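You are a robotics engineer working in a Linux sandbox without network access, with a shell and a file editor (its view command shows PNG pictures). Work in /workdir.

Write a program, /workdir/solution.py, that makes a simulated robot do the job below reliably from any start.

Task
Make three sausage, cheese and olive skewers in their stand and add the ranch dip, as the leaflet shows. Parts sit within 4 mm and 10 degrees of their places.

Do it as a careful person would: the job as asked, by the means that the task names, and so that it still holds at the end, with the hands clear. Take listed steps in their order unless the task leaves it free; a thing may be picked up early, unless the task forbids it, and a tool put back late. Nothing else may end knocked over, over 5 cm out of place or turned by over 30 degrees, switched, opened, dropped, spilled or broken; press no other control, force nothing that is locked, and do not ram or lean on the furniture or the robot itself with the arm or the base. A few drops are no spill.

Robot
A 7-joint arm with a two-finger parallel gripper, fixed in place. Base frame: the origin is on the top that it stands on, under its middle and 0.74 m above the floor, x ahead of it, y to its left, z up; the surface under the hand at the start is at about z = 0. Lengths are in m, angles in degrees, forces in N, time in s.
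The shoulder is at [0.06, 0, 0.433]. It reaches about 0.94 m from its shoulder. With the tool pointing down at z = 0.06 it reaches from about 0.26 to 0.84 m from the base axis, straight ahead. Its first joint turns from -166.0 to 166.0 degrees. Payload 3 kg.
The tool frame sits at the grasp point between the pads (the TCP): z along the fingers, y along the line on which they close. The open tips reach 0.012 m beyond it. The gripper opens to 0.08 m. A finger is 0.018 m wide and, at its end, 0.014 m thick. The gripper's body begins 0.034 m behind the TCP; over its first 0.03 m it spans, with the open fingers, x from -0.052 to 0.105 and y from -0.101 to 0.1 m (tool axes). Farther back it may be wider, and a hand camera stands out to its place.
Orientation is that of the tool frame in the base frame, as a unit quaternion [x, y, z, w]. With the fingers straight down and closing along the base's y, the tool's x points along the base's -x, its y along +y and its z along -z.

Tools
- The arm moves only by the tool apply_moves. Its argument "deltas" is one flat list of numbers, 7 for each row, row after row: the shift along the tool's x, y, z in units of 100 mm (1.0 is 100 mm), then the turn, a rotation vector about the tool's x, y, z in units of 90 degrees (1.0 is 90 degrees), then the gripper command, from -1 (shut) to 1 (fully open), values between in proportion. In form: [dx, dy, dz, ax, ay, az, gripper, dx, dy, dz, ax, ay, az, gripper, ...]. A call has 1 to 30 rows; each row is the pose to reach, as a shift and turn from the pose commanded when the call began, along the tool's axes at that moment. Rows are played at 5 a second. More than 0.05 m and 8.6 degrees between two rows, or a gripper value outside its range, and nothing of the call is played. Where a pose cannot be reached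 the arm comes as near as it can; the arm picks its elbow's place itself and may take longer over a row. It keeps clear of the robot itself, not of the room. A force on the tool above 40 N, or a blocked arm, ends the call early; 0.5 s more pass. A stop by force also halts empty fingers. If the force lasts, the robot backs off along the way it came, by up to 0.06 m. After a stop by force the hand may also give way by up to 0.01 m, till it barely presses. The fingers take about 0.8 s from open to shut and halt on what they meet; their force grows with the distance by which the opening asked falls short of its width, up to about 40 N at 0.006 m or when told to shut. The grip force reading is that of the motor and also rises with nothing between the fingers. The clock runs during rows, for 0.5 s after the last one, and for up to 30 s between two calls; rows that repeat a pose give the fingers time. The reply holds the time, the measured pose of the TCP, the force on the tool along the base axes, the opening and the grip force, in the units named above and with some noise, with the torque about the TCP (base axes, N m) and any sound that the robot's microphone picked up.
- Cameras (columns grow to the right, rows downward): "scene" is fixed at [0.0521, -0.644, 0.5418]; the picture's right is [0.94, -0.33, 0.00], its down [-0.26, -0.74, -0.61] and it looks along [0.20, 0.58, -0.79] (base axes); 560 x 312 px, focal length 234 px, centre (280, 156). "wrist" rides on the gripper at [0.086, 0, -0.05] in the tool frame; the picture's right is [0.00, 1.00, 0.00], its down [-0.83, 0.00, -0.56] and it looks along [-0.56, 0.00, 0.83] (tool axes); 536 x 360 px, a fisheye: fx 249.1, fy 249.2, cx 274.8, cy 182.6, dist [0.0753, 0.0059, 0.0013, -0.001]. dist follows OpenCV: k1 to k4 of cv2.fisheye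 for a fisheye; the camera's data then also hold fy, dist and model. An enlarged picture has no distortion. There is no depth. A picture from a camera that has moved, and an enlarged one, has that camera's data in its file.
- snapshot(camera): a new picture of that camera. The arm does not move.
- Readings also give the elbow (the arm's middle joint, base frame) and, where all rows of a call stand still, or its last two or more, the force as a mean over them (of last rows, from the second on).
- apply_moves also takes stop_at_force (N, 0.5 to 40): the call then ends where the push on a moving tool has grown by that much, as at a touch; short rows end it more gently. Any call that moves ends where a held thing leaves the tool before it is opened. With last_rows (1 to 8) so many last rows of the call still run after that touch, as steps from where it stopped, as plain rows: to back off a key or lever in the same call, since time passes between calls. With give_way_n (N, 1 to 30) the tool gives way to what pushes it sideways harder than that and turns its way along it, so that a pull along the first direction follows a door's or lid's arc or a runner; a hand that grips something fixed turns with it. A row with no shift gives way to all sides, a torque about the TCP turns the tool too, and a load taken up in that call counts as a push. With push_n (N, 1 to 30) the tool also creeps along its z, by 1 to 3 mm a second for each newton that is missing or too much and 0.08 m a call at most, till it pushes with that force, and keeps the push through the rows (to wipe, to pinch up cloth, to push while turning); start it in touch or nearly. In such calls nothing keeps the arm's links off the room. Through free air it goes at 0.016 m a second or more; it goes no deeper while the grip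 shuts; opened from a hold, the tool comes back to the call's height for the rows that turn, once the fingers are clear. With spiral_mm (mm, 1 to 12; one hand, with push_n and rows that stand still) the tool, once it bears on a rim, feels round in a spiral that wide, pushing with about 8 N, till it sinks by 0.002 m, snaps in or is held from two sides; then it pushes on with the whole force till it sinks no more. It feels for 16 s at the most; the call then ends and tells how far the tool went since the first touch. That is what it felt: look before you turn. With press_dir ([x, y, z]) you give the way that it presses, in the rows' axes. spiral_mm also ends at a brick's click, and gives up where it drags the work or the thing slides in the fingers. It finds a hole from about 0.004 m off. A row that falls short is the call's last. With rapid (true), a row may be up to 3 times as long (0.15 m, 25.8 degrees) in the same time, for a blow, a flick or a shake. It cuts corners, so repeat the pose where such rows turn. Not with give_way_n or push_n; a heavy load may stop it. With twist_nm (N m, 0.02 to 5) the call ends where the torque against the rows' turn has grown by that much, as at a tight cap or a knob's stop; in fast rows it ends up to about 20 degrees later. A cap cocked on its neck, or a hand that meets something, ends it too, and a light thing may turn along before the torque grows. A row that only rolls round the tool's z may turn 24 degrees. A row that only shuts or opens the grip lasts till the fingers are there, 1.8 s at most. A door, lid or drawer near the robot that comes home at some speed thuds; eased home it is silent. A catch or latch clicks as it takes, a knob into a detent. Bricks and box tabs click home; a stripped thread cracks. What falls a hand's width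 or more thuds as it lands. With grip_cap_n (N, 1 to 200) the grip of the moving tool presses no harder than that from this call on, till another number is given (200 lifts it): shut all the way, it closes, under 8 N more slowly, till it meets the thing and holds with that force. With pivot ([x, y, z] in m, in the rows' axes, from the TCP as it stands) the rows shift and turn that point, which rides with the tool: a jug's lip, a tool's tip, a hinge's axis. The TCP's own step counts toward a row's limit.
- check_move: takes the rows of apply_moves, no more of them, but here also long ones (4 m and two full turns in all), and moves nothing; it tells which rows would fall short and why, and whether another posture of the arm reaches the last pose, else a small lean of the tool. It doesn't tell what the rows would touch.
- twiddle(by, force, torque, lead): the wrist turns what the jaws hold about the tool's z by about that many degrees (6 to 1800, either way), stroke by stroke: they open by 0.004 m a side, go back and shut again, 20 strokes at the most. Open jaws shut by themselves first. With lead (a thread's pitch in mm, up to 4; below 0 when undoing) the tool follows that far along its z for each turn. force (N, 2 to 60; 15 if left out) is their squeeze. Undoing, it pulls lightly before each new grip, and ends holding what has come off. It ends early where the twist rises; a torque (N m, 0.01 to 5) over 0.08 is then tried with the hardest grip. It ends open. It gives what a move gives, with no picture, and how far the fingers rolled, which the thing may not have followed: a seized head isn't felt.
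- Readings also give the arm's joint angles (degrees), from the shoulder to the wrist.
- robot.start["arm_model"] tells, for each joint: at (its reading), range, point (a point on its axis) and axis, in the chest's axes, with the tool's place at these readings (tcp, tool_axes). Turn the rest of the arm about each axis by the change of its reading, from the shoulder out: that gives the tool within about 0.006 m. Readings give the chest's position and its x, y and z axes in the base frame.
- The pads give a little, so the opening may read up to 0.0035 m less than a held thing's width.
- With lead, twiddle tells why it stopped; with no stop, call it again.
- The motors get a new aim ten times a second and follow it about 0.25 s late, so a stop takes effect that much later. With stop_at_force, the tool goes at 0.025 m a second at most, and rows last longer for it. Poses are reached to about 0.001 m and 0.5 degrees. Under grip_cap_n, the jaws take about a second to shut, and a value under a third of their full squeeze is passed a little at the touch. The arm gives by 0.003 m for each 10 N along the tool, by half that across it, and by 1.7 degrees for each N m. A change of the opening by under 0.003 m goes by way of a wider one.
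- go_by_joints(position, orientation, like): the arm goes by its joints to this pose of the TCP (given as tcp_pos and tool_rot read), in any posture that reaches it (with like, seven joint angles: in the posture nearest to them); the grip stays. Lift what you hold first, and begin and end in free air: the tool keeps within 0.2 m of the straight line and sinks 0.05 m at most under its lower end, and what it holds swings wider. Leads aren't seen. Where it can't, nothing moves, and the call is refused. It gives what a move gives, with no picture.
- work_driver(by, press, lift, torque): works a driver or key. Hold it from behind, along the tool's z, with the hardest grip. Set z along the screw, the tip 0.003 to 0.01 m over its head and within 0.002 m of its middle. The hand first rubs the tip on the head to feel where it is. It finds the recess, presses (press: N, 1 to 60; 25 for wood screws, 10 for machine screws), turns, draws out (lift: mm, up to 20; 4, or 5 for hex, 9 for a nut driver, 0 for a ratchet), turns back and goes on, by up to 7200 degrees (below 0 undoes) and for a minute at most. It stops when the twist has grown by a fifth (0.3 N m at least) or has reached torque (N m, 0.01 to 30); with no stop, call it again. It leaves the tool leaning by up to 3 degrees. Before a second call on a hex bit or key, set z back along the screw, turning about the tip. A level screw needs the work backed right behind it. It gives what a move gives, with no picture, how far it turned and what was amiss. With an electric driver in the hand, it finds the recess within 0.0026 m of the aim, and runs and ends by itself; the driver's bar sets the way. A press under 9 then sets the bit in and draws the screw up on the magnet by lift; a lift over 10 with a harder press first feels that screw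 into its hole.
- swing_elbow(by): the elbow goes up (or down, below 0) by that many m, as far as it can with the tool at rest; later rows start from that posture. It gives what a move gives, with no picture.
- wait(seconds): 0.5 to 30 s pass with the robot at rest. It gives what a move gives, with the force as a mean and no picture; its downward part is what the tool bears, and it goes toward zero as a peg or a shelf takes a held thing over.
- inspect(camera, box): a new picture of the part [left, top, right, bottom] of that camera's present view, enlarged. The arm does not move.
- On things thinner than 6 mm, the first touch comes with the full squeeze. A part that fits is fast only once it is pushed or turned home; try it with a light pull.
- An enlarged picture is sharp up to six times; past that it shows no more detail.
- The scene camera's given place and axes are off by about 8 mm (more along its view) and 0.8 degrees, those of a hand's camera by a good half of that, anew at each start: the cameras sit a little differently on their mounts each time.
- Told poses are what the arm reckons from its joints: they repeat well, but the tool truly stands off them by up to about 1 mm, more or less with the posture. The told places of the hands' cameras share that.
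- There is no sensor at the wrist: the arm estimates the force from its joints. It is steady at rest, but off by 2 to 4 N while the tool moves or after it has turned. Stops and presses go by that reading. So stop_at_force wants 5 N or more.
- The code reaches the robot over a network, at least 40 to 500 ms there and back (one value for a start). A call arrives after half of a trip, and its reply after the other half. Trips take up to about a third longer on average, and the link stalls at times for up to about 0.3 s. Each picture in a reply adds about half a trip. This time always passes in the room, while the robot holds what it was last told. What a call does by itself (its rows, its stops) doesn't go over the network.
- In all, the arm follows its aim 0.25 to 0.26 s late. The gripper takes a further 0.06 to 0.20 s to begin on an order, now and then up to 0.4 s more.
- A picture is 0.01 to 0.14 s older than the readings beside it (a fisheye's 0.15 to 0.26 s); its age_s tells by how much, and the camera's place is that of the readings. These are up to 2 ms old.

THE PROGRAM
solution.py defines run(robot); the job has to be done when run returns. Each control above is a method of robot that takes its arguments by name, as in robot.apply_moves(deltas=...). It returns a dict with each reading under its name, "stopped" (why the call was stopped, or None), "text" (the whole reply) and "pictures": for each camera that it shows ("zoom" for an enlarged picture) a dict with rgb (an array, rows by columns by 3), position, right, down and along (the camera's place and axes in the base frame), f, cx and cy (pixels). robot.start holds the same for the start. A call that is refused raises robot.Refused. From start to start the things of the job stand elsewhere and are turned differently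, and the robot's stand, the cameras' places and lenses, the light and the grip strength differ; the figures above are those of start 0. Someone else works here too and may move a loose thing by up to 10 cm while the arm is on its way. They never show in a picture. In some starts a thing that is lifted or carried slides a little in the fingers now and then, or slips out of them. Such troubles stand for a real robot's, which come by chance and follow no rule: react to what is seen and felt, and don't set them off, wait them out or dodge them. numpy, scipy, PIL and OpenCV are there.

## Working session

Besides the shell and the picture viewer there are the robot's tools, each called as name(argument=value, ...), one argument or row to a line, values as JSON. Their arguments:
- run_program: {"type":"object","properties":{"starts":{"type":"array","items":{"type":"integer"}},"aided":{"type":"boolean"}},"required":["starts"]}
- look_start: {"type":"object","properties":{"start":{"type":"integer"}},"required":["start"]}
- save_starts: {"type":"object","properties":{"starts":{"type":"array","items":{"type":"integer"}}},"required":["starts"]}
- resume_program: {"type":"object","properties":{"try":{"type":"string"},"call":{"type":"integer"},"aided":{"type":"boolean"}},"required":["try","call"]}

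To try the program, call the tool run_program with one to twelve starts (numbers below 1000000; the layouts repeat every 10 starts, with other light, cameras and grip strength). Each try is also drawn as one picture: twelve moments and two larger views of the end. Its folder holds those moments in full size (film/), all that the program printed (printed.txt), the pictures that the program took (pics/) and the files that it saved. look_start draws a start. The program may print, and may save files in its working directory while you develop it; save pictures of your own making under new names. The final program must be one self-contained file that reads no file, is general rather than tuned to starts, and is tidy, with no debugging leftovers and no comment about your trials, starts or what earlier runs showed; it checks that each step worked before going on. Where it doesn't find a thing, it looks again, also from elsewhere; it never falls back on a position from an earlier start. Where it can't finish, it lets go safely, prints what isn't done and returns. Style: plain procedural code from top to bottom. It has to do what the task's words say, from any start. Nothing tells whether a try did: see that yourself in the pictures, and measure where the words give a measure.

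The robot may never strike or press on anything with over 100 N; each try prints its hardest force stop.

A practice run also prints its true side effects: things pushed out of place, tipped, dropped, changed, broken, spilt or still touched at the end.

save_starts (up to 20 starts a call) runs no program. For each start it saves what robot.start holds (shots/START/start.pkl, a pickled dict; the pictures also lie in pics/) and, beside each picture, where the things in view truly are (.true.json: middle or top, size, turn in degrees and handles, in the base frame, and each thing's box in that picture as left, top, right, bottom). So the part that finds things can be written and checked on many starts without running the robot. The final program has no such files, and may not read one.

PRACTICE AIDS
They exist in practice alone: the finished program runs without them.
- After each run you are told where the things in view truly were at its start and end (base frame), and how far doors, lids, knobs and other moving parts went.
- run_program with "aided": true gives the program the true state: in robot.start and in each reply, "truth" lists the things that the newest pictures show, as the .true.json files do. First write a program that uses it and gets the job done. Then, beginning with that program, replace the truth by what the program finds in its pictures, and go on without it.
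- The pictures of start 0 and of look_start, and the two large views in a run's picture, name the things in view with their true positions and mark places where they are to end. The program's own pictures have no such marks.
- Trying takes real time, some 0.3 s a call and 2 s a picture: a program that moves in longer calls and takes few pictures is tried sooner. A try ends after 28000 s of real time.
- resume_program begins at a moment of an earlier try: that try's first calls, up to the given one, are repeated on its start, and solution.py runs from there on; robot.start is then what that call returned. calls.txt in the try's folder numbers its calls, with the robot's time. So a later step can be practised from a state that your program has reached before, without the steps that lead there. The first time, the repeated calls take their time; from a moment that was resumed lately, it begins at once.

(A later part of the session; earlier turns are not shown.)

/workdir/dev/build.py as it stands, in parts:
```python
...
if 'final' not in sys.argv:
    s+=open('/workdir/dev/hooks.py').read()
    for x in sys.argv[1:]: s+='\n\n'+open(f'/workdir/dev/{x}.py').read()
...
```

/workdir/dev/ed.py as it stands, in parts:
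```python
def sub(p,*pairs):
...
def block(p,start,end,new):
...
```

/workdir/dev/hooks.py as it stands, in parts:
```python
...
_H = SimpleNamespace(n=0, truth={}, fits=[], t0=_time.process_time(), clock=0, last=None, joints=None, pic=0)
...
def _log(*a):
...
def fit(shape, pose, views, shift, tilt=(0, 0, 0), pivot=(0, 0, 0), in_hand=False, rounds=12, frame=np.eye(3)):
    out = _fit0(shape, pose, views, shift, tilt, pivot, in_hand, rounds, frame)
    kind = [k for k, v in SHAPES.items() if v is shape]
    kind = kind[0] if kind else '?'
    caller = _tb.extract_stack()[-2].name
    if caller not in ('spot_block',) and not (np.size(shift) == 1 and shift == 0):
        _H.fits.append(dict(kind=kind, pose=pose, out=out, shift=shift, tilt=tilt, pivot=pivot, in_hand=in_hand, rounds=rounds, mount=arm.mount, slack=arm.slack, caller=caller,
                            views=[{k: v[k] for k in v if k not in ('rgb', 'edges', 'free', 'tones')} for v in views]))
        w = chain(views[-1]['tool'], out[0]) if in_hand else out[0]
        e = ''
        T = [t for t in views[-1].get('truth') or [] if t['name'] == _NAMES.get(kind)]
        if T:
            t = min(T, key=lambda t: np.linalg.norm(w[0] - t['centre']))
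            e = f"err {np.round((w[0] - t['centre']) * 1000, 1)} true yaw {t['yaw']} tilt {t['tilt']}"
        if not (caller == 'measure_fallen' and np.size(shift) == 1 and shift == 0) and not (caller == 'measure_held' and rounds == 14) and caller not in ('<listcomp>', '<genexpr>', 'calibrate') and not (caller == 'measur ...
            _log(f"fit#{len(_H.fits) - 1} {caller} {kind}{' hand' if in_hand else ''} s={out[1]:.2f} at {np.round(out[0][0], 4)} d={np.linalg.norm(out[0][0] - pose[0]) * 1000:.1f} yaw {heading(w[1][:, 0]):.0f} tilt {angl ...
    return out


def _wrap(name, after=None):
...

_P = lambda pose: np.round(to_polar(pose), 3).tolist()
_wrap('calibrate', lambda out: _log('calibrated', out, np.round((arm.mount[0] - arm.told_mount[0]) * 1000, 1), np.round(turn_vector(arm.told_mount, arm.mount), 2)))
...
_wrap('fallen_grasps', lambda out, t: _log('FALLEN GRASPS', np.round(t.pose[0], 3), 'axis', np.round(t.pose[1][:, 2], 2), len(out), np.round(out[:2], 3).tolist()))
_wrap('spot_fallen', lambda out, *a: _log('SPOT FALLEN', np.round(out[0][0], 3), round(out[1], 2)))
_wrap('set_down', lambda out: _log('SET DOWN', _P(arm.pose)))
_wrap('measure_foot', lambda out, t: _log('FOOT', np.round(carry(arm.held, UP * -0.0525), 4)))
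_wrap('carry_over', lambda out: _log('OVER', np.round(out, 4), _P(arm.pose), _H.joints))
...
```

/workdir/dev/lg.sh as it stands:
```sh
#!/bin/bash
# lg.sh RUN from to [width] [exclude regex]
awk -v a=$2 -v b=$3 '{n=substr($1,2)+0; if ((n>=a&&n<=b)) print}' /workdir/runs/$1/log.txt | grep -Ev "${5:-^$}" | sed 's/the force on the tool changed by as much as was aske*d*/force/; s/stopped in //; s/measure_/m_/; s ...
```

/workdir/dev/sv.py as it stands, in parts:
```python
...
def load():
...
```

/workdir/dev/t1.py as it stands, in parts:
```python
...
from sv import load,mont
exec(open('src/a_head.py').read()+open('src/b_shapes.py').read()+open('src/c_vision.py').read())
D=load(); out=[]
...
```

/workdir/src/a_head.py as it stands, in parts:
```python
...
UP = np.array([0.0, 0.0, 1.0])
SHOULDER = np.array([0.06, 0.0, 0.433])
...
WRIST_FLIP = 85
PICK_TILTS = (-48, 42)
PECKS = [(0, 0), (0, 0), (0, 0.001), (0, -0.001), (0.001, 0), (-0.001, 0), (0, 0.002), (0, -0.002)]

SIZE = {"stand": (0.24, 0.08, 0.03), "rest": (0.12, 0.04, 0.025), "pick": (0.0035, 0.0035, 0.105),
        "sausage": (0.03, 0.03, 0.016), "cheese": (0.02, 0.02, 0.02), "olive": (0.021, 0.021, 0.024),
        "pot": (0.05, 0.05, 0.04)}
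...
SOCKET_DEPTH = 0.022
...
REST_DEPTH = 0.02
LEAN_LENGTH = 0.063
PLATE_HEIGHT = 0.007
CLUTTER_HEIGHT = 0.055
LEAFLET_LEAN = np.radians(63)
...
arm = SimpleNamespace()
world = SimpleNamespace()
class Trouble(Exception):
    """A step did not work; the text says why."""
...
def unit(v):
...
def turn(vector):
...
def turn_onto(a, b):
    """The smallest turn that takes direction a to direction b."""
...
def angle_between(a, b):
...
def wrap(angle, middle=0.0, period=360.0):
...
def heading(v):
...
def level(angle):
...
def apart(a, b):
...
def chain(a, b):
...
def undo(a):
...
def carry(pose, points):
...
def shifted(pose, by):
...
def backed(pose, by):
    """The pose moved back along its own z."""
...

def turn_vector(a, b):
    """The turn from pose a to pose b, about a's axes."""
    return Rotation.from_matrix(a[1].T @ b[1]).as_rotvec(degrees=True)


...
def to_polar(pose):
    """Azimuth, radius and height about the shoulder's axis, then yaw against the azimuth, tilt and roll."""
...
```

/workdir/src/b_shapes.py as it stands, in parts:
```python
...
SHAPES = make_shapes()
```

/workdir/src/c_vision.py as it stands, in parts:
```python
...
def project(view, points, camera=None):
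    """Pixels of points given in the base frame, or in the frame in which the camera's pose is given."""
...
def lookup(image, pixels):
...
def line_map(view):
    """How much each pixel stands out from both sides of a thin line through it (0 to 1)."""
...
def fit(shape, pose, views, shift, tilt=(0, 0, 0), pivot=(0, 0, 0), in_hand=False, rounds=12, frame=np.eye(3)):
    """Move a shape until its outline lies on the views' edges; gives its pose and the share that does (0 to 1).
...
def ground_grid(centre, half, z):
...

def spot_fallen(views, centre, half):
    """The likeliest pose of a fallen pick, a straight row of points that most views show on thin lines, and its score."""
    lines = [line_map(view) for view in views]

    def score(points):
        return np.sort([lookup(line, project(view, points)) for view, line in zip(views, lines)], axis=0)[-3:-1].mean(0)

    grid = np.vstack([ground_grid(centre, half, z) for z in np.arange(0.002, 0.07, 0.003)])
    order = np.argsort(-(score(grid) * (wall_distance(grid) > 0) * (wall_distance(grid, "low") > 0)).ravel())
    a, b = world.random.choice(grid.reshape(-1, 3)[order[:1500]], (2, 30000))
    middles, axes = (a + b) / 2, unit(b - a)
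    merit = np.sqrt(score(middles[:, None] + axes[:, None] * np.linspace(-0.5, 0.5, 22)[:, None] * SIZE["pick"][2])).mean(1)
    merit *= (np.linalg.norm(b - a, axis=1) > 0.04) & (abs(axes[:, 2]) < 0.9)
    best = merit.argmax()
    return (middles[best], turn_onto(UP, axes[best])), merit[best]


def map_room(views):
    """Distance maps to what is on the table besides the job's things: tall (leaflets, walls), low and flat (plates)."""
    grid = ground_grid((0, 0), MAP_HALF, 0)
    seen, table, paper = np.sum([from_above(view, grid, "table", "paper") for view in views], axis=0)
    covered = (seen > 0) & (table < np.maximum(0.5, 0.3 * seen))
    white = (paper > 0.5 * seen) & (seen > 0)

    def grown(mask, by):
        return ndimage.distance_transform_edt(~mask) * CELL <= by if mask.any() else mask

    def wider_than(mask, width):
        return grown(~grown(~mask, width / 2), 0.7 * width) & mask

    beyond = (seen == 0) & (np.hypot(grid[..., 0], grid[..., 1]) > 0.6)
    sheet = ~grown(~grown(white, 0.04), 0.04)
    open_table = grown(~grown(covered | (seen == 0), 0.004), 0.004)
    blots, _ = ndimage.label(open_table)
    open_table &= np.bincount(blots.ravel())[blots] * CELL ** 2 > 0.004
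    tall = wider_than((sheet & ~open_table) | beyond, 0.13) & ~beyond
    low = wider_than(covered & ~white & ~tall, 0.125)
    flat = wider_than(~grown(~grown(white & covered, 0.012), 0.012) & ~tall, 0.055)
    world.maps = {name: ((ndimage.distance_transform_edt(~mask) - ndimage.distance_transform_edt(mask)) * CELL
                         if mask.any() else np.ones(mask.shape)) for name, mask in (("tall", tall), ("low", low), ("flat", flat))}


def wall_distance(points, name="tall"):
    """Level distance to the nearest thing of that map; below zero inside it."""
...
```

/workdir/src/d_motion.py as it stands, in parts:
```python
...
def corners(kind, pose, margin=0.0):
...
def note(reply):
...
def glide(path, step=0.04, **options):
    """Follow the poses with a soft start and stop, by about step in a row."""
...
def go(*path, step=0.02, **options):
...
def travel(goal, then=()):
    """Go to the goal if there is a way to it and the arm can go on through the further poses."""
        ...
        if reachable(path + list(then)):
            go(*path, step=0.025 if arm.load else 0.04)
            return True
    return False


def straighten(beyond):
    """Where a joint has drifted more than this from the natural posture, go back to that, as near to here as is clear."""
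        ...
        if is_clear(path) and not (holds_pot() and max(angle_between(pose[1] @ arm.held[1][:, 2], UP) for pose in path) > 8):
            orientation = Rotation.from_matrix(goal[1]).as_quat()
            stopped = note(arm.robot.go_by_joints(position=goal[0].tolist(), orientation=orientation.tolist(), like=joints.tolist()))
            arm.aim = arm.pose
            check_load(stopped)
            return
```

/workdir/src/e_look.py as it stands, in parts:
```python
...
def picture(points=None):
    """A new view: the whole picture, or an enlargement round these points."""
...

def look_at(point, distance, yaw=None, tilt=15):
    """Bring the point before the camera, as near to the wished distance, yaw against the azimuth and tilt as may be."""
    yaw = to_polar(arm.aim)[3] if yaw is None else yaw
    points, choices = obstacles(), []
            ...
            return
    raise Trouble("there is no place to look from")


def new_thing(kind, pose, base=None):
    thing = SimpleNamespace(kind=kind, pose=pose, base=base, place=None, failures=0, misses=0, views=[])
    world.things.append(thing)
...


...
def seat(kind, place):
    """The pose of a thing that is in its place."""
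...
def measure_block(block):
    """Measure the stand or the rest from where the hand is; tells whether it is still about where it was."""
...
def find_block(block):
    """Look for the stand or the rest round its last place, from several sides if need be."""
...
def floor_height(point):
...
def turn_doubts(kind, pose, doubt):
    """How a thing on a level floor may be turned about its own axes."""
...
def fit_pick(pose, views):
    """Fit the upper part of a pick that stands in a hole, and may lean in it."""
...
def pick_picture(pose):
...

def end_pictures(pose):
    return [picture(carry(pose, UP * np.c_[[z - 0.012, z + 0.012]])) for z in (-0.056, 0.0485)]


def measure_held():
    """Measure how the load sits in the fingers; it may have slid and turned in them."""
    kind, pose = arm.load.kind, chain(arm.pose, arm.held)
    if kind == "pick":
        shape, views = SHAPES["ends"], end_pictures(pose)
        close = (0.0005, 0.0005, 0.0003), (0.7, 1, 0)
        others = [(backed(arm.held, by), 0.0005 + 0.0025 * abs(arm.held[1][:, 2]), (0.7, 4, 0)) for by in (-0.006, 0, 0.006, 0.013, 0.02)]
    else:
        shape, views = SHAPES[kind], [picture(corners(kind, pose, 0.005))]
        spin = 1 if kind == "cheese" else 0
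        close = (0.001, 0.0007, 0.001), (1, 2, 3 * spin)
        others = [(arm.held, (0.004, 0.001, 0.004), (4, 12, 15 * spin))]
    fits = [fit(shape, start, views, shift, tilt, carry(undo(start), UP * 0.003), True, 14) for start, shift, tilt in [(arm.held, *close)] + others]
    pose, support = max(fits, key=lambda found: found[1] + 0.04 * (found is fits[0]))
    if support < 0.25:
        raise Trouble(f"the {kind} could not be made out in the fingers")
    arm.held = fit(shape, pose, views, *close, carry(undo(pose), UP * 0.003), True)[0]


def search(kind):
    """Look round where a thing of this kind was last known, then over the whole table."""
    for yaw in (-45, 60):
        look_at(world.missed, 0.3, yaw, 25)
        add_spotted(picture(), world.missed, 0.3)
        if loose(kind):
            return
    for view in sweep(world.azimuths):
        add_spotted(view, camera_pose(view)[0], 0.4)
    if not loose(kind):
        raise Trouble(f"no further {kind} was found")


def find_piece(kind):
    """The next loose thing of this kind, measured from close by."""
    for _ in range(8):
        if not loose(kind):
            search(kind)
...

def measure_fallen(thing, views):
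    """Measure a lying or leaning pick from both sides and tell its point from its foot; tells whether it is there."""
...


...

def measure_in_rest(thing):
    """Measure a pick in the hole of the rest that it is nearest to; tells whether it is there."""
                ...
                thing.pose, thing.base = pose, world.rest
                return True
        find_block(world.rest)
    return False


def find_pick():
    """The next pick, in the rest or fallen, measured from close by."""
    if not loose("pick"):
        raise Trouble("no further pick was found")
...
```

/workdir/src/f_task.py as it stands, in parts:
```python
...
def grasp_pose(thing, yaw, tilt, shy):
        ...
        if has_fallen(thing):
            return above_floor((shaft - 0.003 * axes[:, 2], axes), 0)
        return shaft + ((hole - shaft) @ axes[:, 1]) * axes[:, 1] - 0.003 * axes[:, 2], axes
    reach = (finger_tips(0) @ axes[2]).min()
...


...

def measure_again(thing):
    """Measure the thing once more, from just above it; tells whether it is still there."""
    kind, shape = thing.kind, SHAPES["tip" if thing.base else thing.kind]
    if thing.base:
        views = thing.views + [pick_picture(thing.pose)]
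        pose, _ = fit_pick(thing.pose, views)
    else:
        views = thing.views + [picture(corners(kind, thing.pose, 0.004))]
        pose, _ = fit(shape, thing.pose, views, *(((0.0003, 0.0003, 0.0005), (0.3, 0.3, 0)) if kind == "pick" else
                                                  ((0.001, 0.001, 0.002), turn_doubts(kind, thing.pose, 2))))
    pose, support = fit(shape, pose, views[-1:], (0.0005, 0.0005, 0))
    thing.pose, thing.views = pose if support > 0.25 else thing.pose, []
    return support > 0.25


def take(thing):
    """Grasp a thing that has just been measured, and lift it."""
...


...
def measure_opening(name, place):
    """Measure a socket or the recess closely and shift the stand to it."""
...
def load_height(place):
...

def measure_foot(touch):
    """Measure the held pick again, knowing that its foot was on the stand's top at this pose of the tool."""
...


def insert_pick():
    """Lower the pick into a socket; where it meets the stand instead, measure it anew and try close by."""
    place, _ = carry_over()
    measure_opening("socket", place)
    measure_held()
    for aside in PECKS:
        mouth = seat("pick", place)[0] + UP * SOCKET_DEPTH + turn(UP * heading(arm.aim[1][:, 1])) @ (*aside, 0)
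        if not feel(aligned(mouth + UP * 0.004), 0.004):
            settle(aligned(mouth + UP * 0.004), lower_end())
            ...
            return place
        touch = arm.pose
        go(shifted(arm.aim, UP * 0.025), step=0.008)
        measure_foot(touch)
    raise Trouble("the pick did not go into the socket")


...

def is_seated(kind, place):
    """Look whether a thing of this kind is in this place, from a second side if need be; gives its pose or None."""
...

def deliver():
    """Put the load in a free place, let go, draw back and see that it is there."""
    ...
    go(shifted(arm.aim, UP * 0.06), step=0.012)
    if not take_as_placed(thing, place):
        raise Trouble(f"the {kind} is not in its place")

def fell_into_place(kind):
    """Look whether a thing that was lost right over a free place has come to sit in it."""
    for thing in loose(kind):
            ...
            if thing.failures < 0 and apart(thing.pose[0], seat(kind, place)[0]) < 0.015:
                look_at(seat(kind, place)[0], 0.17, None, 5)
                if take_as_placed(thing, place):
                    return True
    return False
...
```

View /workdir/pics/m.png

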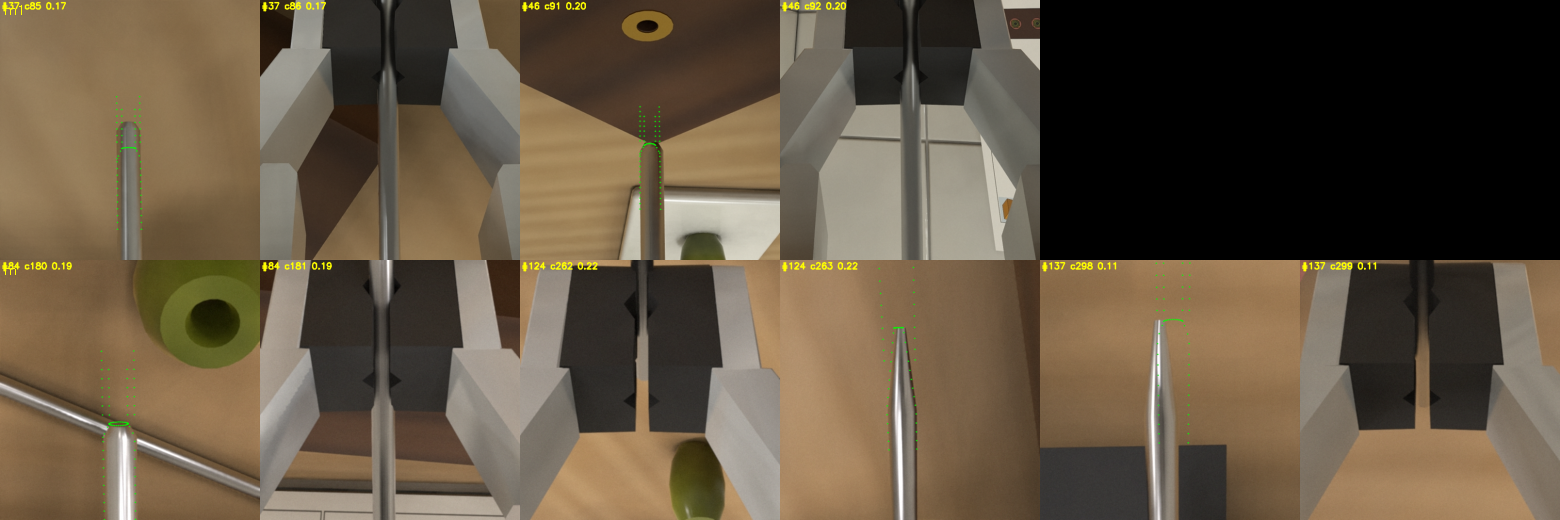

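```bash
cd /workdir && python3 - <<'E'
import sys; sys.path.insert(0,'dev')
from ed import *
sub('src/a_head.py',
('LEAN_LENGTH = 0.063\n','LEAN_LENGTH = 0.063\nPICK_ENDS = np.outer((-0.5, 0.5), UP * SIZE["pick"][2])\n'),
('PICK_TILTS = (-48, 42)\n','PINCH = np.array([0.0, 0.0, 0.003])\nPICK_TILTS = (-48, 42)\n'),
('''def turn_vector(a, b):''','''def upended(pose):
    return pose[0], pose[1] @ turn([0, 180, 0])


def turn_vector(a, b):'''))
block('src/c_vision.py','def spot_fallen','def map_room','''def spot_fallen(views, centre, half):
    """Likely poses of a fallen pick, best first: straight rows of points that most views show on thin lines."""
    lines = [line_map(view) for view in views]

    def score(points):
        return np.sort([lookup(line, project(view, points)) for view, line in zip(views, lines)], axis=0)[-3:-1].mean(0)

    grid = np.vstack([ground_grid(centre, half, z) for z in np.arange(0.002, 0.07, 0.003)])
    room = (wall_distance(grid) > 0) & (wall_distance(grid, "low") > 0) & (np.hypot(grid[..., 0], grid[..., 1]) > 0.17)
    a, b = world.random.choice(grid.reshape(-1, 3)[np.argsort(-(score(grid) * room).ravel())[:2500]], (2, 30000))
    middles, axes = (a + b) / 2, unit(b - a)
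    merit = np.sqrt(score(middles[:, None] + axes[:, None] * np.linspace(-0.5, 0.5, 22)[:, None] * SIZE["pick"][2])).mean(1)
    merit *= (np.linalg.norm(b - a, axis=1) > 0.04) & (abs(axes[:, 2]) < 0.75)
    found = []
    while merit.max() > 0.6 and len(found) < 4:
        best = merit.argmax()
        found.append(fit(SHAPES["pick"], (middles[best], turn_onto(UP, axes[best])), views, 0.002, (2, 2, 0)))
        merit *= np.linalg.norm(np.cross(middles - middles[best], axes[best]), axis=1) > 0.015
    return [pose for pose, support in sorted(found, key=lambda one: -one[1]) if support > 0.33]


''')
sub('src/d_motion.py',
('''            go(*path, step=0.025 if arm.load else 0.04)
            return True
''','''            stopped = glide(path, 0.025 if arm.load else 0.04)
            if stopped and "blocked" not in stopped:
                raise Trouble(f"the hand was stopped on its way ({stopped})")
            return not stopped and np.linalg.norm(arm.pose[0] - goal[0]) < 0.008
'''),
('''            orientation = Rotation.from_matrix(goal[1]).as_quat()
            stopped = note(arm.robot.go_by_joints(position=goal[0].tolist(), orientation=orientation.tolist(), like=joints.tolist()))
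            arm.aim = arm.pose
''','''            orientation = Rotation.from_matrix(goal[1]).as_quat()
            try:
                stopped = note(arm.robot.go_by_joints(position=goal[0].tolist(), orientation=orientation.tolist(), like=joints.tolist()))
            except arm.robot.Refused:
                continue
            arm.aim = arm.pose
'''))
sub('src/e_look.py',
('''def look_at(point, distance, yaw=None, tilt=15):
    """Bring the point before the camera, as near to the wished distance, yaw against the azimuth and tilt as may be."""
    yaw =''','''def try_look_at(point, distance, yaw, tilt):
    """Bring the point before the camera, as near to the wished distance, yaw against the azimuth and tilt as may be."""
    straighten(40)
    yaw ='''),
('''            return
    raise Trouble("there is no place to look from")
''','''            return True
    return False


def look_at(point, distance, yaw, tilt):
    if not try_look_at(point, distance, yaw, tilt):
        raise Trouble("there is no place to look from")
'''))
block('src/e_look.py','def end_pictures','def search','''def end_pictures(pose):
    return [picture(carry(pose, end + UP * np.c_[[-0.016, 0.008]])) for end in PICK_ENDS]


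def measure_held_pick(slides, both_ways=False):
    """Measure the held pick by its two ends, trying these slides along itself; where it does not show, it is as it was."""
    held, views, fits = arm.held, end_pictures(chain(arm.pose, arm.held)), []
    for view, end in zip(views, carry(held, PICK_ENDS)):
        if end[0] > 0 or end[2] < 0:
            view["free"] = np.ones(view["rgb"].shape[:2], np.float32)

    def fitted(start, shift, tilt):
        return fit(SHAPES["ends"], start, views, shift, tilt, carry(undo(start), PINCH), True, 14, start[1])

    for by in slides:
        for start in [backed(held, by)] + [upended(backed(held, by))] * both_ways:
            fits.append(fitted(start, (0.0004, 0.0005, 0.003 if len(slides) > 1 else 0.0003), (0.7, 2, 0)))
    fits.append(fitted(held, (0.0004, 0.0005, 0.0003), (0.7, 1, 0)))
    turns = [angle_between(pose[1][:, 2], held[1][:, 2]) for pose, _ in fits]
    pose, support = fits[np.argmax([one[1] - 0.008 * min(angle, 184 - angle) for one, angle in zip(fits, turns)])]
    if support > 0.24:
        arm.held = fitted(pose, 0.0003, (0.4, 0.5, 0))[0]


def measure_held():
    """Measure how the load sits in the fingers; it may have slid and turned in them."""
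    kind = arm.load.kind
    if kind == "pick":
        measure_held_pick((-0.006, 0, 0.006, 0.012, 0.018), arm.load.fell)
        return
    views, spin = [picture(corners(kind, chain(arm.pose, arm.held), 0.005))], kind == "cheese"
    close, wide = ((0.001, 0.0007, 0.001), (1, 2, 3 * spin)), ((0.004, 0.001, 0.004), (4, 12, 15 * spin))
    fits = [fit(SHAPES[kind], arm.held, views, *doubts, carry(undo(arm.held), PINCH), True, 14) for doubts in (close, wide)]
    pose, support = fits[0] if fits[0][1] + 0.04 > fits[1][1] else fits[1]
    if support < 0.25:
        raise Trouble(f"the {kind} could not be made out in the fingers")
    arm.held = fit(SHAPES[kind], pose, views, *close, carry(undo(pose), PINCH), True)[0]


''')
block('src/e_look.py','def measure_fallen','def measure_in_rest','''def on_floor(pose):
    """The pose of a fallen pick, levelled if it nearly is, with its lower end on what is under it."""
    axis = pose[1][:, 2]
    if abs(axis[2]) < 0.06:
        pose, low = (pose[0], turn_onto(axis, unit(axis * (1, 1, 0))) @ pose[1]), pose[0]
    else:
        low = min(carry(pose, PICK_ENDS), key=lambda end: end[2])
    sunk = floor_height(low) + SIZE["pick"][0] / 2 - low[2]
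    return shifted(pose, UP * sunk) if abs(sunk) < 0.005 else pose


def measure_fallen(pose):
    """Measure a lying or leaning pick from both sides and tell its point from its foot; gives its pose or None."""
    views = []
    for side in (90, -90):
        if try_look_at(pose[0], 0.19, wrap(heading(pose[1][:, 2]) + side - heading(pose[0] - SHOULDER), 45), 10):
            views += end_pictures(pose)
    pose, _ = fit(SHAPES["pick"], pose, views, (0.0015, 0.0015, 0), (1.5, 1.5, 0), rounds=16, frame=pose[1])
    fits = [fit(SHAPES["ends"], backed(turned, by), views, (0.0004, 0.0004, 0.003), (0.4, 0.4, 0), frame=turned[1])
            for turned in (pose, upended(pose)) for by in np.arange(-0.021, 0.022, 0.006)]
    pose, support = max(fits, key=lambda found: found[1])
    return on_floor(pose) if support > 0.22 else None


def find_fallen(thing):
    """Look for a pick round the place where it was lost, then farther off."""
    for centre in thing.pose[0] * (1, 1, 0) + np.array([np.zeros(3)] + [0.22 * level(angle) for angle in range(0, 360, 60)]):
        if not 0.17 < apart(centre, SHOULDER) < 0.7 or wall_distance(centre) < 0:
            continue
        views = [picture() for yaw, tilt in ((-60, 10), (0, 30), (60, 10), (180, 10)) if try_look_at(centre, 0.28, yaw, tilt)]
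        for likely in spot_fallen(views, centre, 0.17) if len(views) > 2 else ():
            pose = measure_fallen(likely)
            if pose is not None:
                thing.pose, thing.fell = pose, True
                return thing
    raise Trouble("the fallen pick was not found")


''')
sub('src/e_look.py',('failures=0, misses=0, views=[])','failures=0, misses=0, fell=False, views=[])'))
block('src/f_task.py','def measure_again','def take(','''def measure_again(thing):
    """Measure the thing once more, from just above it; tells whether it is still there."""
    kind, pose = thing.kind, thing.pose
    view = pick_picture(pose) if thing.base else picture(corners(kind, pose, 0.004))
    if thing.base:
        pose, _ = fit_pick(pose, thing.views + [view])
    elif kind != "pick":
        pose, _ = fit(SHAPES[kind], pose, thing.views + [view], (0.001, 0.001, 0.002), turn_doubts(kind, pose, 2))
    pose, support = fit(SHAPES["tip" if thing.base else kind], pose, [view], (0.0007, 0.0007, 0))
    thing.pose, thing.views = pose if support > 0.25 else thing.pose, []
    return support > 0.25


''')
block('src/f_task.py','def measure_foot','def insert_pick','')
sub('src/f_task.py',
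('''        touch = arm.pose
        go(shifted(arm.aim, UP * 0.025), step=0.008)
        measure_foot(touch)
''','''        arm.held = backed(arm.held, load_height(place) - SOCKET_DEPTH)
        go(shifted(arm.aim, UP * 0.025), step=0.008)
        measure_held_pick((0,))
'''),
('''    measure_opening("socket", place)
    measure_held()
''','''    measure_opening("socket", place)
    measure_held()
    if (arm.aim[1] @ arm.held[1])[2, 2] < 0:
        raise Trouble("the pick is held point down")
'''),
('(shaft - 0.003 * axes[:, 2], axes)','(shaft - axes @ PINCH, axes)'),
('* axes[:, 1] - 0.003 * axes[:, 2], axes','* axes[:, 1] - axes @ PINCH, axes'))
block('src/f_task.py','def is_seated','def deliver','''def fit_seated(kind, place):
    """The pose of a thing of this kind in this place, seen from where the hand is, or None."""
    pose = seat(kind, place)
    if kind == "pick":
        pose, support = fit_pick(pose, [pick_picture(pose)])
        return pose if support > 0.33 and angle_between(pose[1][:, 2], UP) < 5 else None
    pose, support = fit(SHAPES[kind], pose, [picture(corners(kind, pose, 0.004))], (0.0015, 0.0015, 0.001), (1, 1, 6 * (kind == "cheese")))
    return pose if support > 0.28 else None


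def look_at_seat(kind, place):
    look_at(seat(kind, place)[0], 0.17, wrap(to_polar(arm.aim)[3] + 70, 45), 5)
    if not measure_block(world.stand):
        find_block(world.stand)
    return fit_seated(kind, place)


def take_as_placed(thing, place, pose):
    if pose is not None:
        thing.pose, thing.base, thing.place = pose, world.stand, place
    return pose is not None


''')
sub('src/f_task.py',
('if not take_as_placed(thing, place):\n        raise','if not take_as_placed(thing, place, fit_seated(kind, place) or look_at_seat(kind, place)):\n        raise'),
('''                look_at(seat(kind, place)[0], 0.17, None, 5)
                if take_as_placed(thing, place):
''','''                if take_as_placed(thing, place, look_at_seat(kind, place) and look_at_seat(kind, place)):
'''),
('"""Look whether a thing that was lost right over a free place has come to sit in it."""','"""Look from two sides whether a thing that was lost right over a free place has come to sit in it."""'))
sub('dev/hooks.py',
("_wrap('spot_fallen', lambda out, *a: _log('SPOT FALLEN', np.round(out[0][0], 3), round(out[1], 2)))","_wrap('spot_fallen', lambda out, *a: _log('SPOT FALLEN', [np.round(o[0], 3).tolist() for o in out]))\n_wrap('measure_fallen', lambda out, *a: _log('FALLEN', out and (np.round(out[0], 4), round(angle_between(out[1][:, 2], UP))), _best(16)))"),
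("_wrap('measure_foot', lambda out, t: _log('FOOT', np.round(carry(arm.held, UP * -0.0525), 4)))","_wrap('measure_held_pick', lambda out, *a: _log('HELD', np.round(carry(arm.held, UP * -0.0525), 4), _H.last))"),
("        if not (caller == 'measure_fallen' and np.size(shift) == 1 and shift == 0) and not (caller == 'measure_held' and rounds == 14) and","        _H.last = f'fit#{len(_H.fits) - 1} s={out[1]:.2f} t {angle_between(w[1][:, 2], UP):.1f} ' + e; _H.fits[-1]['text'] = _H.last\n        if caller not in ('measure_fallen', 'fitted') and not (caller == 'measure_held' and rounds == 14) and"),
("_P = lambda","_best = lambda n: ' | '.join(max(fs, key=lambda f: f['out'][1])['text'] for fs in (_H.fits[-n:-n // 2], _H.fits[-n // 2:]))\n_P = lambda"))
E
grep -n "look_at(" src/*.py | grep -v "def " | cut -c1-140; python3 dev/build.py x_inject x_picks
```

```text
src/e_look.py:39:    if not try_look_at(point, distance, yaw, tilt):
src/e_look.py:144:        look_at(world.stand.pose[0], distance, yaw, tilt)
src/e_look.py:178:        look_at(block.pose[0], distance, yaw, 25)
src/e_look.py:229:    look_at(pose[0], 0.17, wrap(heading(sides[0]) - heading(pose[0] - SHOULDER), to_polar(arm.aim)[3], 90), -15)
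src/e_look.py:309:        look_at(world.missed, 0.3, yaw, 25)
src/e_look.py:327:        look_at(thing.pose[0], 0.18, (0, 90, -60)[tries % 3], 10)
src/e_look.py:351:        if try_look_at(pose[0], 0.19, wrap(heading(pose[1][:, 2]) + side - heading(pose[0] - SHOULDER), 45), 10):
src/e_look.py:365:        views = [picture() for yaw, tilt in ((-60, 10), (0, 30), (60, 10), (180, 10)) if try_look_at(centre, 0.28, yaw, ti
src/e_look.py:378:        look_at(rest_seat(hole)[0] + UP * 0.02, 0.17, yaw, 5)
src/f_task.py:315:    look_at(seat(kind, place)[0], 0.17, wrap(to_polar(arm.aim)[3] + 70, 45), 5)
1818 lines
```

run_program(
  starts=[0,4,9],
  aided=true,
)

```text
start 0: the program ran to its end; ended at 1153 s after 545 calls; force stops 1, the hardest at 40 N; side effects: none; picture: runs/018_start0/film.png
truly, at the start (base frame, m): skewer stand middle [0.335, -0.388, 0.015], turned -177.0 degrees; sausage slice middle [0.065, -0.387, 0.008], turned 5.0 degrees; cheese cube middle [0.41, -0.269, 0.01], turned -85.0 degrees; green olive middle [0.335, -0.586, 0.012], turned 163.0 degrees; steel pick middle [0.155, -0.249, 0.058], turned -82.0 degrees; sausage slice middle [0.373, -0.107, 0.015], turned 78.0 degrees; cheese cube middle [0.106, -0.452, 0.01], turned 40.0 degrees; green olive middle [0.135, -0.175, 0.012], turned -4.0 degrees; steel pick middle [0.16, -0.289, 0.058], turned -82.0 degrees; sausage slice middle [0.436, -0.144, 0.008], turned -41.0 degrees; cheese cube middle [0.281, -0.194, 0.01], turned -26.0 degrees; green olive middle [0.286, -0.277, 0.012], turned 100.0 degrees; steel pick middle [0.166, -0.328, 0.058], turned -82.0 degrees; ranch pot middle [0.18, -0.564, 0.02], turned 29.0 degrees; narrow tasting plate middle [0.34,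 -0.512, 0.004], turned -90.0 degrees; skewer leaflet middle [0.576, -0.305, 0.133], turned -92.0 degrees
truly, at the end (base frame, m): skewer stand middle [0.335, -0.388, 0.015], turned -177.0 degrees; sausage slice middle [0.065, -0.387, 0.008], turned 5.0 degrees; cheese cube middle [0.41, -0.269, 0.01], turned -85.0 degrees; green olive middle [0.335, -0.586, 0.012], turned 163.0 degrees; steel pick middle [0.365, -0.386, 0.061], turned 43.0 degrees; sausage slice middle [0.373, -0.107, 0.015], turned 78.0 degrees; cheese cube middle [0.106, -0.452, 0.01], turned 40.0 degrees; green olive middle [0.135, -0.175, 0.012], turned -4.0 degrees; steel pick middle [0.422, -0.386, 0.061], turned -146.0 degrees; sausage slice middle [0.436, -0.144, 0.008], turned -41.0 degrees; cheese cube middle [0.281, -0.194, 0.01], turned -26.0 degrees; green olive middle [0.337, -0.247, 0.012], turned 100.0 degrees; steel pick middle [0.195, -0.375, 0.002], turned 3.0 degrees; ranch pot middle [0.18, -0.564, 0.02], turned 29.0 degrees; pick rest middle [0.161, -0.288, 0.013], turned -83.0 degrees; narrow tasting plate middle [0.34, -0.512, 0.004], turned -90.0 degrees
52 Trouble: the pick left the fingers.
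74 Trouble: there is no room to grasp the pick.
98 Trouble: there is no room to grasp the pick.
140 Trouble: the pick left the fingers.
244 Trouble: there is no room to grasp the pick.
266 Trouble: there is no room to grasp the pick.
287 Trouble: there is no room to grasp the pick.
309 Trouble: there is no room to grasp the pick.
330 Trouble: there is no room to grasp the pick.
354 Trouble: there is no room to grasp the pick.
378 Trouble: there is no room to grasp the pick.
403 Trouble: there is no room to grasp the pick.
425 Trouble: there is no room to grasp the pick.
449 Trouble: there is no room to grasp the pick.
473 Trouble: there is no room to grasp the pick.
498 Trouble: there is no room to grasp the pick.
520 Trouble: there is no room to grasp the pick.
544 Trouble: there is no room to grasp the pick.
545 Not in place: 1 pick.

start 4: the program ran to its end; ended at 1569 s after 694 calls; force stops 3, the hardest at 40 N; side effects: none; picture: runs/018_start4/film.png
truly, at the start (base frame, m): skewer stand middle [0.338, -0.334, 0.015], turned -97.0 degrees; sausage slice middle [0.097, -0.293, 0.008], turned 157.0 degrees; cheese cube middle [0.442, -0.09, 0.01], turned 36.0 degrees; green olive middle [0.203, -0.468, 0.012], turned 146.0 degrees; steel pick middle [0.164, -0.247, 0.058], turned -90.0 degrees; sausage slice middle [0.43, -0.23, 0.008], turned -98.0 degrees; cheese cube middle [0.442, -0.377, 0.01], turned 145.0 degrees; green olive middle [0.23, -0.281, 0.012], turned -120.0 degrees; steel pick middle [0.164, -0.287, 0.058], turned -90.0 degrees; sausage slice middle [0.261, -0.105, 0.015], turned 169.0 degrees; cheese cube middle [0.185, -0.174, 0.017], turned -155.0 degrees; green olive middle [0.391, -0.611, 0.012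], turned -167.0 degrees; steel pick middle [0.164, -0.327, 0.058], turned -90.0 degrees; ranch pot middle [0.14, -0.557, 0.02], turned -168.0 degrees; skewer leaflet middle [0.583, -0.306, 0.133], turned -90.0 degrees; narrow tasting plate middle [0.34, -0.512, 0.004], turned -90.0 degrees
truly, at the end (base frame, m): skewer stand middle [0.339, -0.335, 0.015], turned -98.0 degrees; sausage slice middle [0.097, -0.293, 0.008], turned 157.0 degrees; cheese cube middle [0.442, -0.09, 0.01], turned 36.0 degrees; green olive middle [0.203, -0.468, 0.012], turned 146.0 degrees; steel pick middle [0.335, -0.36, 0.061], turned 127.0 degrees; sausage slice middle [0.43, -0.23, 0.008], turned -98.0 degrees; cheese cube middle [0.442, -0.377, 0.01], turned 145.0 degrees; green olive middle [0.23, -0.281, 0.012], turned -120.0 degrees; steel pick middle [0.343, -0.305, 0.061], turned 59.0 degrees; sausage slice middle [0.261, -0.105, 0.015], turned 169.0 degrees; cheese cube middle [0.185, -0.174, 0.017], turned -155.0 degrees; steel pick middle [0.35, -0.251, 0.061], turned -161.0 degrees; ranch pot middle [0.14, -0.557, 0.02], turned -168.0 degrees; narrow tasting plate middle [0.34, -0.512, 0.004], turned -90.0 degrees; pick rest middle [0.167, -0.289, 0.013], turned -90.0 degrees; skewer leaflet middle [0.583, -0.306, 0.133], turned -90.0 degrees
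52 Trouble: the pick left the fingers.
81 Trouble: the fingers missed the pick.
235 Trouble: the pick left the fingers.
339 Trouble: the pick is not in its place.
493 Trouble: the pick left the fingers.
600 Trouble: the pick is not in its place.
694 The three skewers and the dip are in the stand.

start 9: the program ran to its end; ended at 1453 s after 709 calls; force stops 1, the hardest at 40 N; side effects: none; picture: runs/018_start9/film.png
truly, at the start (base frame, m): skewer stand middle [-0.009, -0.389, 0.015], turned 118.0 degrees; sausage slice middle [0.345, -0.109, 0.015], turned 134.0 degrees; cheese cube middle [0.279, -0.352, 0.01], turned -13.0 degrees; green olive middle [0.358, -0.378, 0.012], turned -88.0 degrees; sausage slice middle [0.381, -0.278, 0.008], turned -156.0 degrees; cheese cube middle [0.303, -0.411, 0.01], turned -10.0 degrees; sausage slice middle [0.433, -0.169, 0.008], turned 28.0 degrees; cheese cube middle [0.446, -0.311, 0.01], turned -21.0 degrees; green olive middle [0.285, -0.548, 0.019], turned -134.0 degrees; ranch pot middle [0.387, -0.668, 0.02], turned -176.0 degrees; skewer leaflet middle [0.584, -0.32, 0.133], turned -90.0 degrees; long tasting plate middle [0.283, -0.135, 0.004], turned -93.0 degrees; brass thumb screw middle [0.395, 0.025, 0.024], turned 90.0 degrees; lifting knob middle [0.335, 0.025, 0.023], turned 90.0 degrees; lever pad middle [0.275, 0.025, 0.015], turned 90.0 degrees; pick rest middle [0.156, -0.307, 0.013], turned -75.0 degrees
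truly, at the end (base frame, m): skewer stand middle [-0.009, -0.389, 0.015], turned 118.0 degrees; sausage slice middle [0.345, -0.109, 0.015], turned 134.0 degrees; cheese cube middle [0.279, -0.352, 0.01], turned -13.0 degrees; green olive middle [0.358, -0.378, 0.012], turned -88.0 degrees; steel pick middle [0.005, -0.416, 0.061], turned -92.0 degrees; sausage slice middle [0.381, -0.278, 0.008], turned -156.0 degrees; cheese cube middle [0.303, -0.411, 0.01], turned -10.0 degrees; green olive middle [0.226, -0.49, 0.019], turned -2.0 degrees; steel pick middle [0.03, -0.463, 0.061], turned -47.0 degrees; sausage slice middle [0.433, -0.169, 0.008], turned 28.0 degrees; cheese cube middle [0.446, -0.311, 0.01], turned -21.0 degrees; green olive middle [0.285, -0.548, 0.019], turned -134.0 degrees; steel pick middle [-0.021, -0.367, 0.061], turned 5.0 degrees; ranch pot middle [0.387, -0.668, 0.02], turned -176.0 degrees; pick rest middle [0.153, -0.306, 0.013], turned -75.0 degrees; narrow tasting plate middle [0.279, -0.51, 0.004], turned -110.0 degrees
53 Trouble: the pick left the fingers.
229 Trouble: the fallen pick was not found.
394 Trouble: the fallen pick was not found.
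437 Trouble: the pick left the fingers.
627 Trouble: the pick left the fingers.
709 The three skewers and the dip are in the stand.
```

```bash
cd /workdir; for s in 0 4 9; do echo == $s; grep -n "stop:" runs/018_start$s/log.txt | grep -v "changed by as much" | cut -c1-220; done; dev/lg.sh 018_start0 50 245 175 'm_block|m_opening|settle|check:|spot_fallen|fit_pick' | head -70
```

```text
== 0
57:[166 353s]   stop: stopped in row 16: the force on the tool passed its limit at 40 N (the [0.238, -0.2954, 0.0124] F [-0.5, -1.9, -1.0] gap 0.0131
== 4
19:[79 200s]   stop: stopped in row 1: the force on the tool passed its limit at 40 N (the  [0.2643, -0.2752, 0.0127] F [-0.9, -0.6, 1.0] gap 0.0112
39:[143 359s]   stop: stopped in row 15: the force on the tool passed its limit at 40 N (the [0.0287, -0.4102, 0.0128] F [-0.5, -2.3, -0.1] gap 0.0128
201:[526 1192s]   stop: stopped in row 1: the force on the tool passed its limit at 40 N (the  [0.3766, -0.3881, 0.0427] F [0.1, -1.0, -2.6] gap 0.0032
== 9
113:[464 959s]   stop: stopped in row 1: the force on the tool passed its limit at 40 N (the  [0.0819, -0.3495, 0.0124] F [0.0, 2.0, -1.4] gap 0.0046
51 INJECTED DROP pick [ 0.22 -0.358 0.153]
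52 PRINT Trouble: the pick left the fingers.
53 BY JOINTS [ -74. 14. 7. 153. 21. 20. -138.] [-72.9, 13.5, 6.7, 152.6, 21.8, 19.9, -138.9] [ 0.219 -0.358 0.153]
66 SPOT FALLEN [[0.194, -0.381, 0.0]]
74 FALLEN (array([ 0.1936, -0.375 , 0.0018]), 90) fit#30 s=0.31 t 90.5 err [-1.4 -0. -1.8] tilt 90 | fit#38 s=0.27 t 89.6 err [-0.8 0.1 -1.9] true yaw 3.0 tilt 90
74 FALLEN GRASPS [ 0.194 -0.375 0.002] axis [ 0.05 -1. -0. ] 0 []
74 PRINT Trouble: there is no room to grasp the pick.
76 BY JOINTS [-82. 17. 11. 151. 24. 16. 51.] [-81.2, 17.5, 10.2, 151.0, 24.9, 15.8, 49.9] [ 0.191 -0.38 0.138]
88 SPOT FALLEN [[0.194, -0.366, 0.001]]
89 BY JOINTS [ -70. 12. -0. 155. -0. 3. -180.] [-70.0, 12.1, 0.2, 155.2, 1.4, 2.6, -180.7] [ 0.208 -0.408 0.18 ]
94 BY JOINTS [-54. 25. -15. 150. -24. 9. -50.] [-54.5, 25.2, -14.5, 150.4, -22.8, 8.9, -50.2] [ 0.195 -0.369 0.099]
98 FALLEN (array([ 0.194 , -0.3749, 0.0018]), 90) fit#47 s=0.34 t 90.4 err [-1. 0.1 -2.1] tilt 90 | fit#58 s=0.27 t 89.8 err [-0.6 0.2 -2.5] true yaw 3.0 tilt 90
98 FALLEN GRASPS [ 0.194 -0.375 0.002] axis [ 0.05 -1. -0. ] 0 []
98 PRINT Trouble: there is no room to grasp the pick.
100 BY JOINTS [-81. 16. 11. 153. 26. 15. 49.] [-81.9, 16.1, 11.7, 153.6, 24.7, 14.6, 50.2] [ 0.191 -0.365 0.139]
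103 fit#61 m_block rest s=0.62 at [ 0.1608 -0.2875 0.0125] d=1.6 t 0.0 err [-0.2 0.5 -0.5] tilt 0
104 GRASPS pick [ 0.159 -0.288 0.057] 40 [[426.913, -10.0, 0.0], [441.913, -10.0, 0.0]]
107 fit#66 m_again tip s=0.38 at [ 0.1591 -0.2876 0.0575] d=0.0 t 2.6 err [ 0.1 1.4 -0.5] tilt 2
112 HELD [0.0136 0.0008 0.0858] fit#73 s=0.53 t 1.5 err [-1. 0.8 -0.6] tilt 2
112 TOOK pick [-70.99, 0.306, 0.136, 137.71, -9.993, -0.261] [-127.0, 16.1, 43.1, 164.9, -26.2, 13.2, -124.9] 0.0028
115 fit#74 m_block stand s=0.66 at [ 0.3341 -0.3867 0.015 ] d=1.4 t 0.0 err [-0.9 1.3 0. ] tilt 0
115 OVER [-0.085 0. ] [-46.805, 0.528, 0.142, 49.557, -8.373, -0.087] [-69.6, 29.2, 19.2, 133.6, -10.0, 14.0, -46.2]
116 fit#75 m_opening socket s=0.80 at [ 0.4193 -0.3833 0.03 ] d=0.2 t 0.0 
118 HELD [0.0137 0.0009 0.0858] fit#82 s=0.56 t 0.1 err [-0.6 1.2 -0.5] tilt 0
122 LET GO pick [ 0.4197 -0.3834 0.0596] tcp z 0.0926
127 fit#85 m_block rest s=0.72 at [ 0.1605 -0.2869 0.0125] d=0.7 t 0.0 err [-0.5 1.1 -0.5] tilt 0
128 GRASPS pick [ 0.154 -0.249 0.057] 40 [[291.961, 10.0, 0.0], [276.961, 10.0, 0.0]]
131 fit#90 m_again tip s=0.69 at [ 0.1538 -0.2489 0.0574] d=0.2 t 3.0 err [-0.2 1.1 0.4] tilt 3
136 HELD [-0.0121 0.0008 0.0845] fit#97 s=0.63 t 1.5 err [-0.4 0.4 -0.1] tilt 2
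136 TOOK pick [-68.97, 0.268, 0.135, 1.116, 10.022, 0.309] [-67.2, 7.4, -1.4, 170.8, 1.5, 11.7, -2.3] 0.0028
139 INJECTED DROP pick [ 0.247 -0.33 0.14 ]
140 PRINT Trouble: the pick left the fingers.
152 SPOT FALLEN [[0.268, -0.295, 0.001], [0.193, -0.375, 0.001]]
162 FALLEN (array([ 0.2679, -0.2954, 0.0018]), 90) fit#102 s=0.37 t 89.8 err [-2. 0.7 -2. ] tilt 90 | fit#114 s=0.47 t 89.9 err [-1.1 0.6 -1.8] true yaw 92.0 tilt 90
162 FALLEN GRASPS [ 0.268 -0.295 0.002] axis [1. 0.03 0. ] 38 [[1.445, 0.0, -0.06], [1.445, 12.0, -0.06]]
165 fit#117 m_again pick s=0.51 at [ 0.2671 -0.2946 0.0018] d=1.1 t 90.0 err [-1.9 1.4 -0.2] tilt 90
166 stop: row 16: the force on the tool passed its limit at 40 N (the [0.238, -0.2954, 0.0124] F [-0.5, -1.9, -1.0] gap 0.0131
170 HELD [0.0226 0.0008 0.0117] fit#129 s=0.60 t 89.5 err [-0.4 0.2 -0.4] tilt 90
170 TOOK pick [-59.045, 0.345, 0.058, 60.305, 0.228, 0.117] [-56.8, 32.9, -10.2, 154.4, -39.2, -8.6, -27.9] 0.0018
175 LET GO pick [ 0.1327 -0.3056 0.0225] tcp z 0.0211
176 SET DOWN [-83.848, 0.313, 0.089, 91.225, -22.892, 0.028]
177 BY JOINTS [-118. 26. 31. 156. 68. 10. -165.] [-117.3, 25.9, 30.2, 156.0, 68.9, 10.8, -165.3] [ 0.094 -0.311 0.089]
189 SPOT FALLEN [[0.129, -0.306, 0.02], [0.138, -0.306, 0.014], [0.121, -0.305, 0.035], [0.137, -0.303, 0.043]]
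198 FALLEN (array([ 0.1305, -0.3054, 0.0221]), 67) fit#138 s=0.40 t 67.2 err [-0.5 0.6 -1.6] tilt 67 | fit#144 s=0.25 t 112.8 err [-2.3 0.3 -2.5] true yaw 82.0 tilt 67
198 FALLEN GRASPS [ 0.131 -0.305 0.022] axis [0.91 0.11 0.39] 40 [[6.98, 35.0, 0.002], [6.98, 25.0, -0.01]]
201 fit#151 m_again pick s=0.50 at [ 0.1306 -0.3053 0.0221] d=0.2 t 67.2 err [-0.4 0.7 0.1] tilt 67
202 stop: row 15: force [0.1635, -0.3006, 0.0401] F [2.1, 1.0, 0.8] gap 0.0129
206 HELD [0.0467 0.001 0.079 ] fit#163 s=0.45 t 68.2 err [-0.7 0.8 -0.1] tilt 68
206 TOOK pick [-71.024, 0.318, 0.085, 77.804, 34.991, -0.148] [-6.5, 37.4, -42.5, 155.4, -11.9, 17.4, -42.0] 0.0023
209 fit#164 m_block stand s=0.59 at [ 0.334 -0.3865 0.015 ] d=0.3 t 0.0 err [-1. 1.5 0. ] tilt 0
209 OVER [-0.03 -0. ] [-52.086, 0.488, 0.147, 39.735, -33.083, -0.045] [-113.2, 44.3, 55.0, 147.5, 23.3, -16.3, -84.5]
210 fit#165 m_opening socket s=0.79 at [ 0.364 -0.3854 0.03 ] d=0.0 t 0.0 
212 HELD [0.0466 0.001 0.0791] fit#177 s=0.42 t 0.3 err [-1.5 0.8 -0.8] tilt 0
219 LET GO pick [ 0.3648 -0.386 0.0596] tcp z 0.0971
222 BY JOINTS [-119. 56. 70. 139. 72. -24. -135.] [-117.8, 51.9, 67.4, 140.0, 67.9, -20.7, -128.5] [ 0.36 -0.385 0.158]
226 BY JOINTS [-71. 7. 5. 156. 22. 23. 44.] [-63.7, 6.9, -2.0, 155.8, 23.5, 23.3, 42.4] [ 0.216 -0.346 0.18 ]
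235 SPOT FALLEN [[0.194, -0.384, 0.0]]
244 FALLEN (array([ 0.1939, -0.3747, 0.0018]), 90) fit#183 s=0.30 t 89.9 err [-0.8 0.4 -2. ] tilt 90 | fit#195 s=0.33 t 90.3 err [-1.1 0.3 -2. ] true yaw 3.0 tilt 90
244 FALLEN GRASPS [ 0.194 -0.375 0.002] axis [ 0.04 -1. -0. ] 0 []
244 PRINT Trouble: there is no room to grasp the pick.
```

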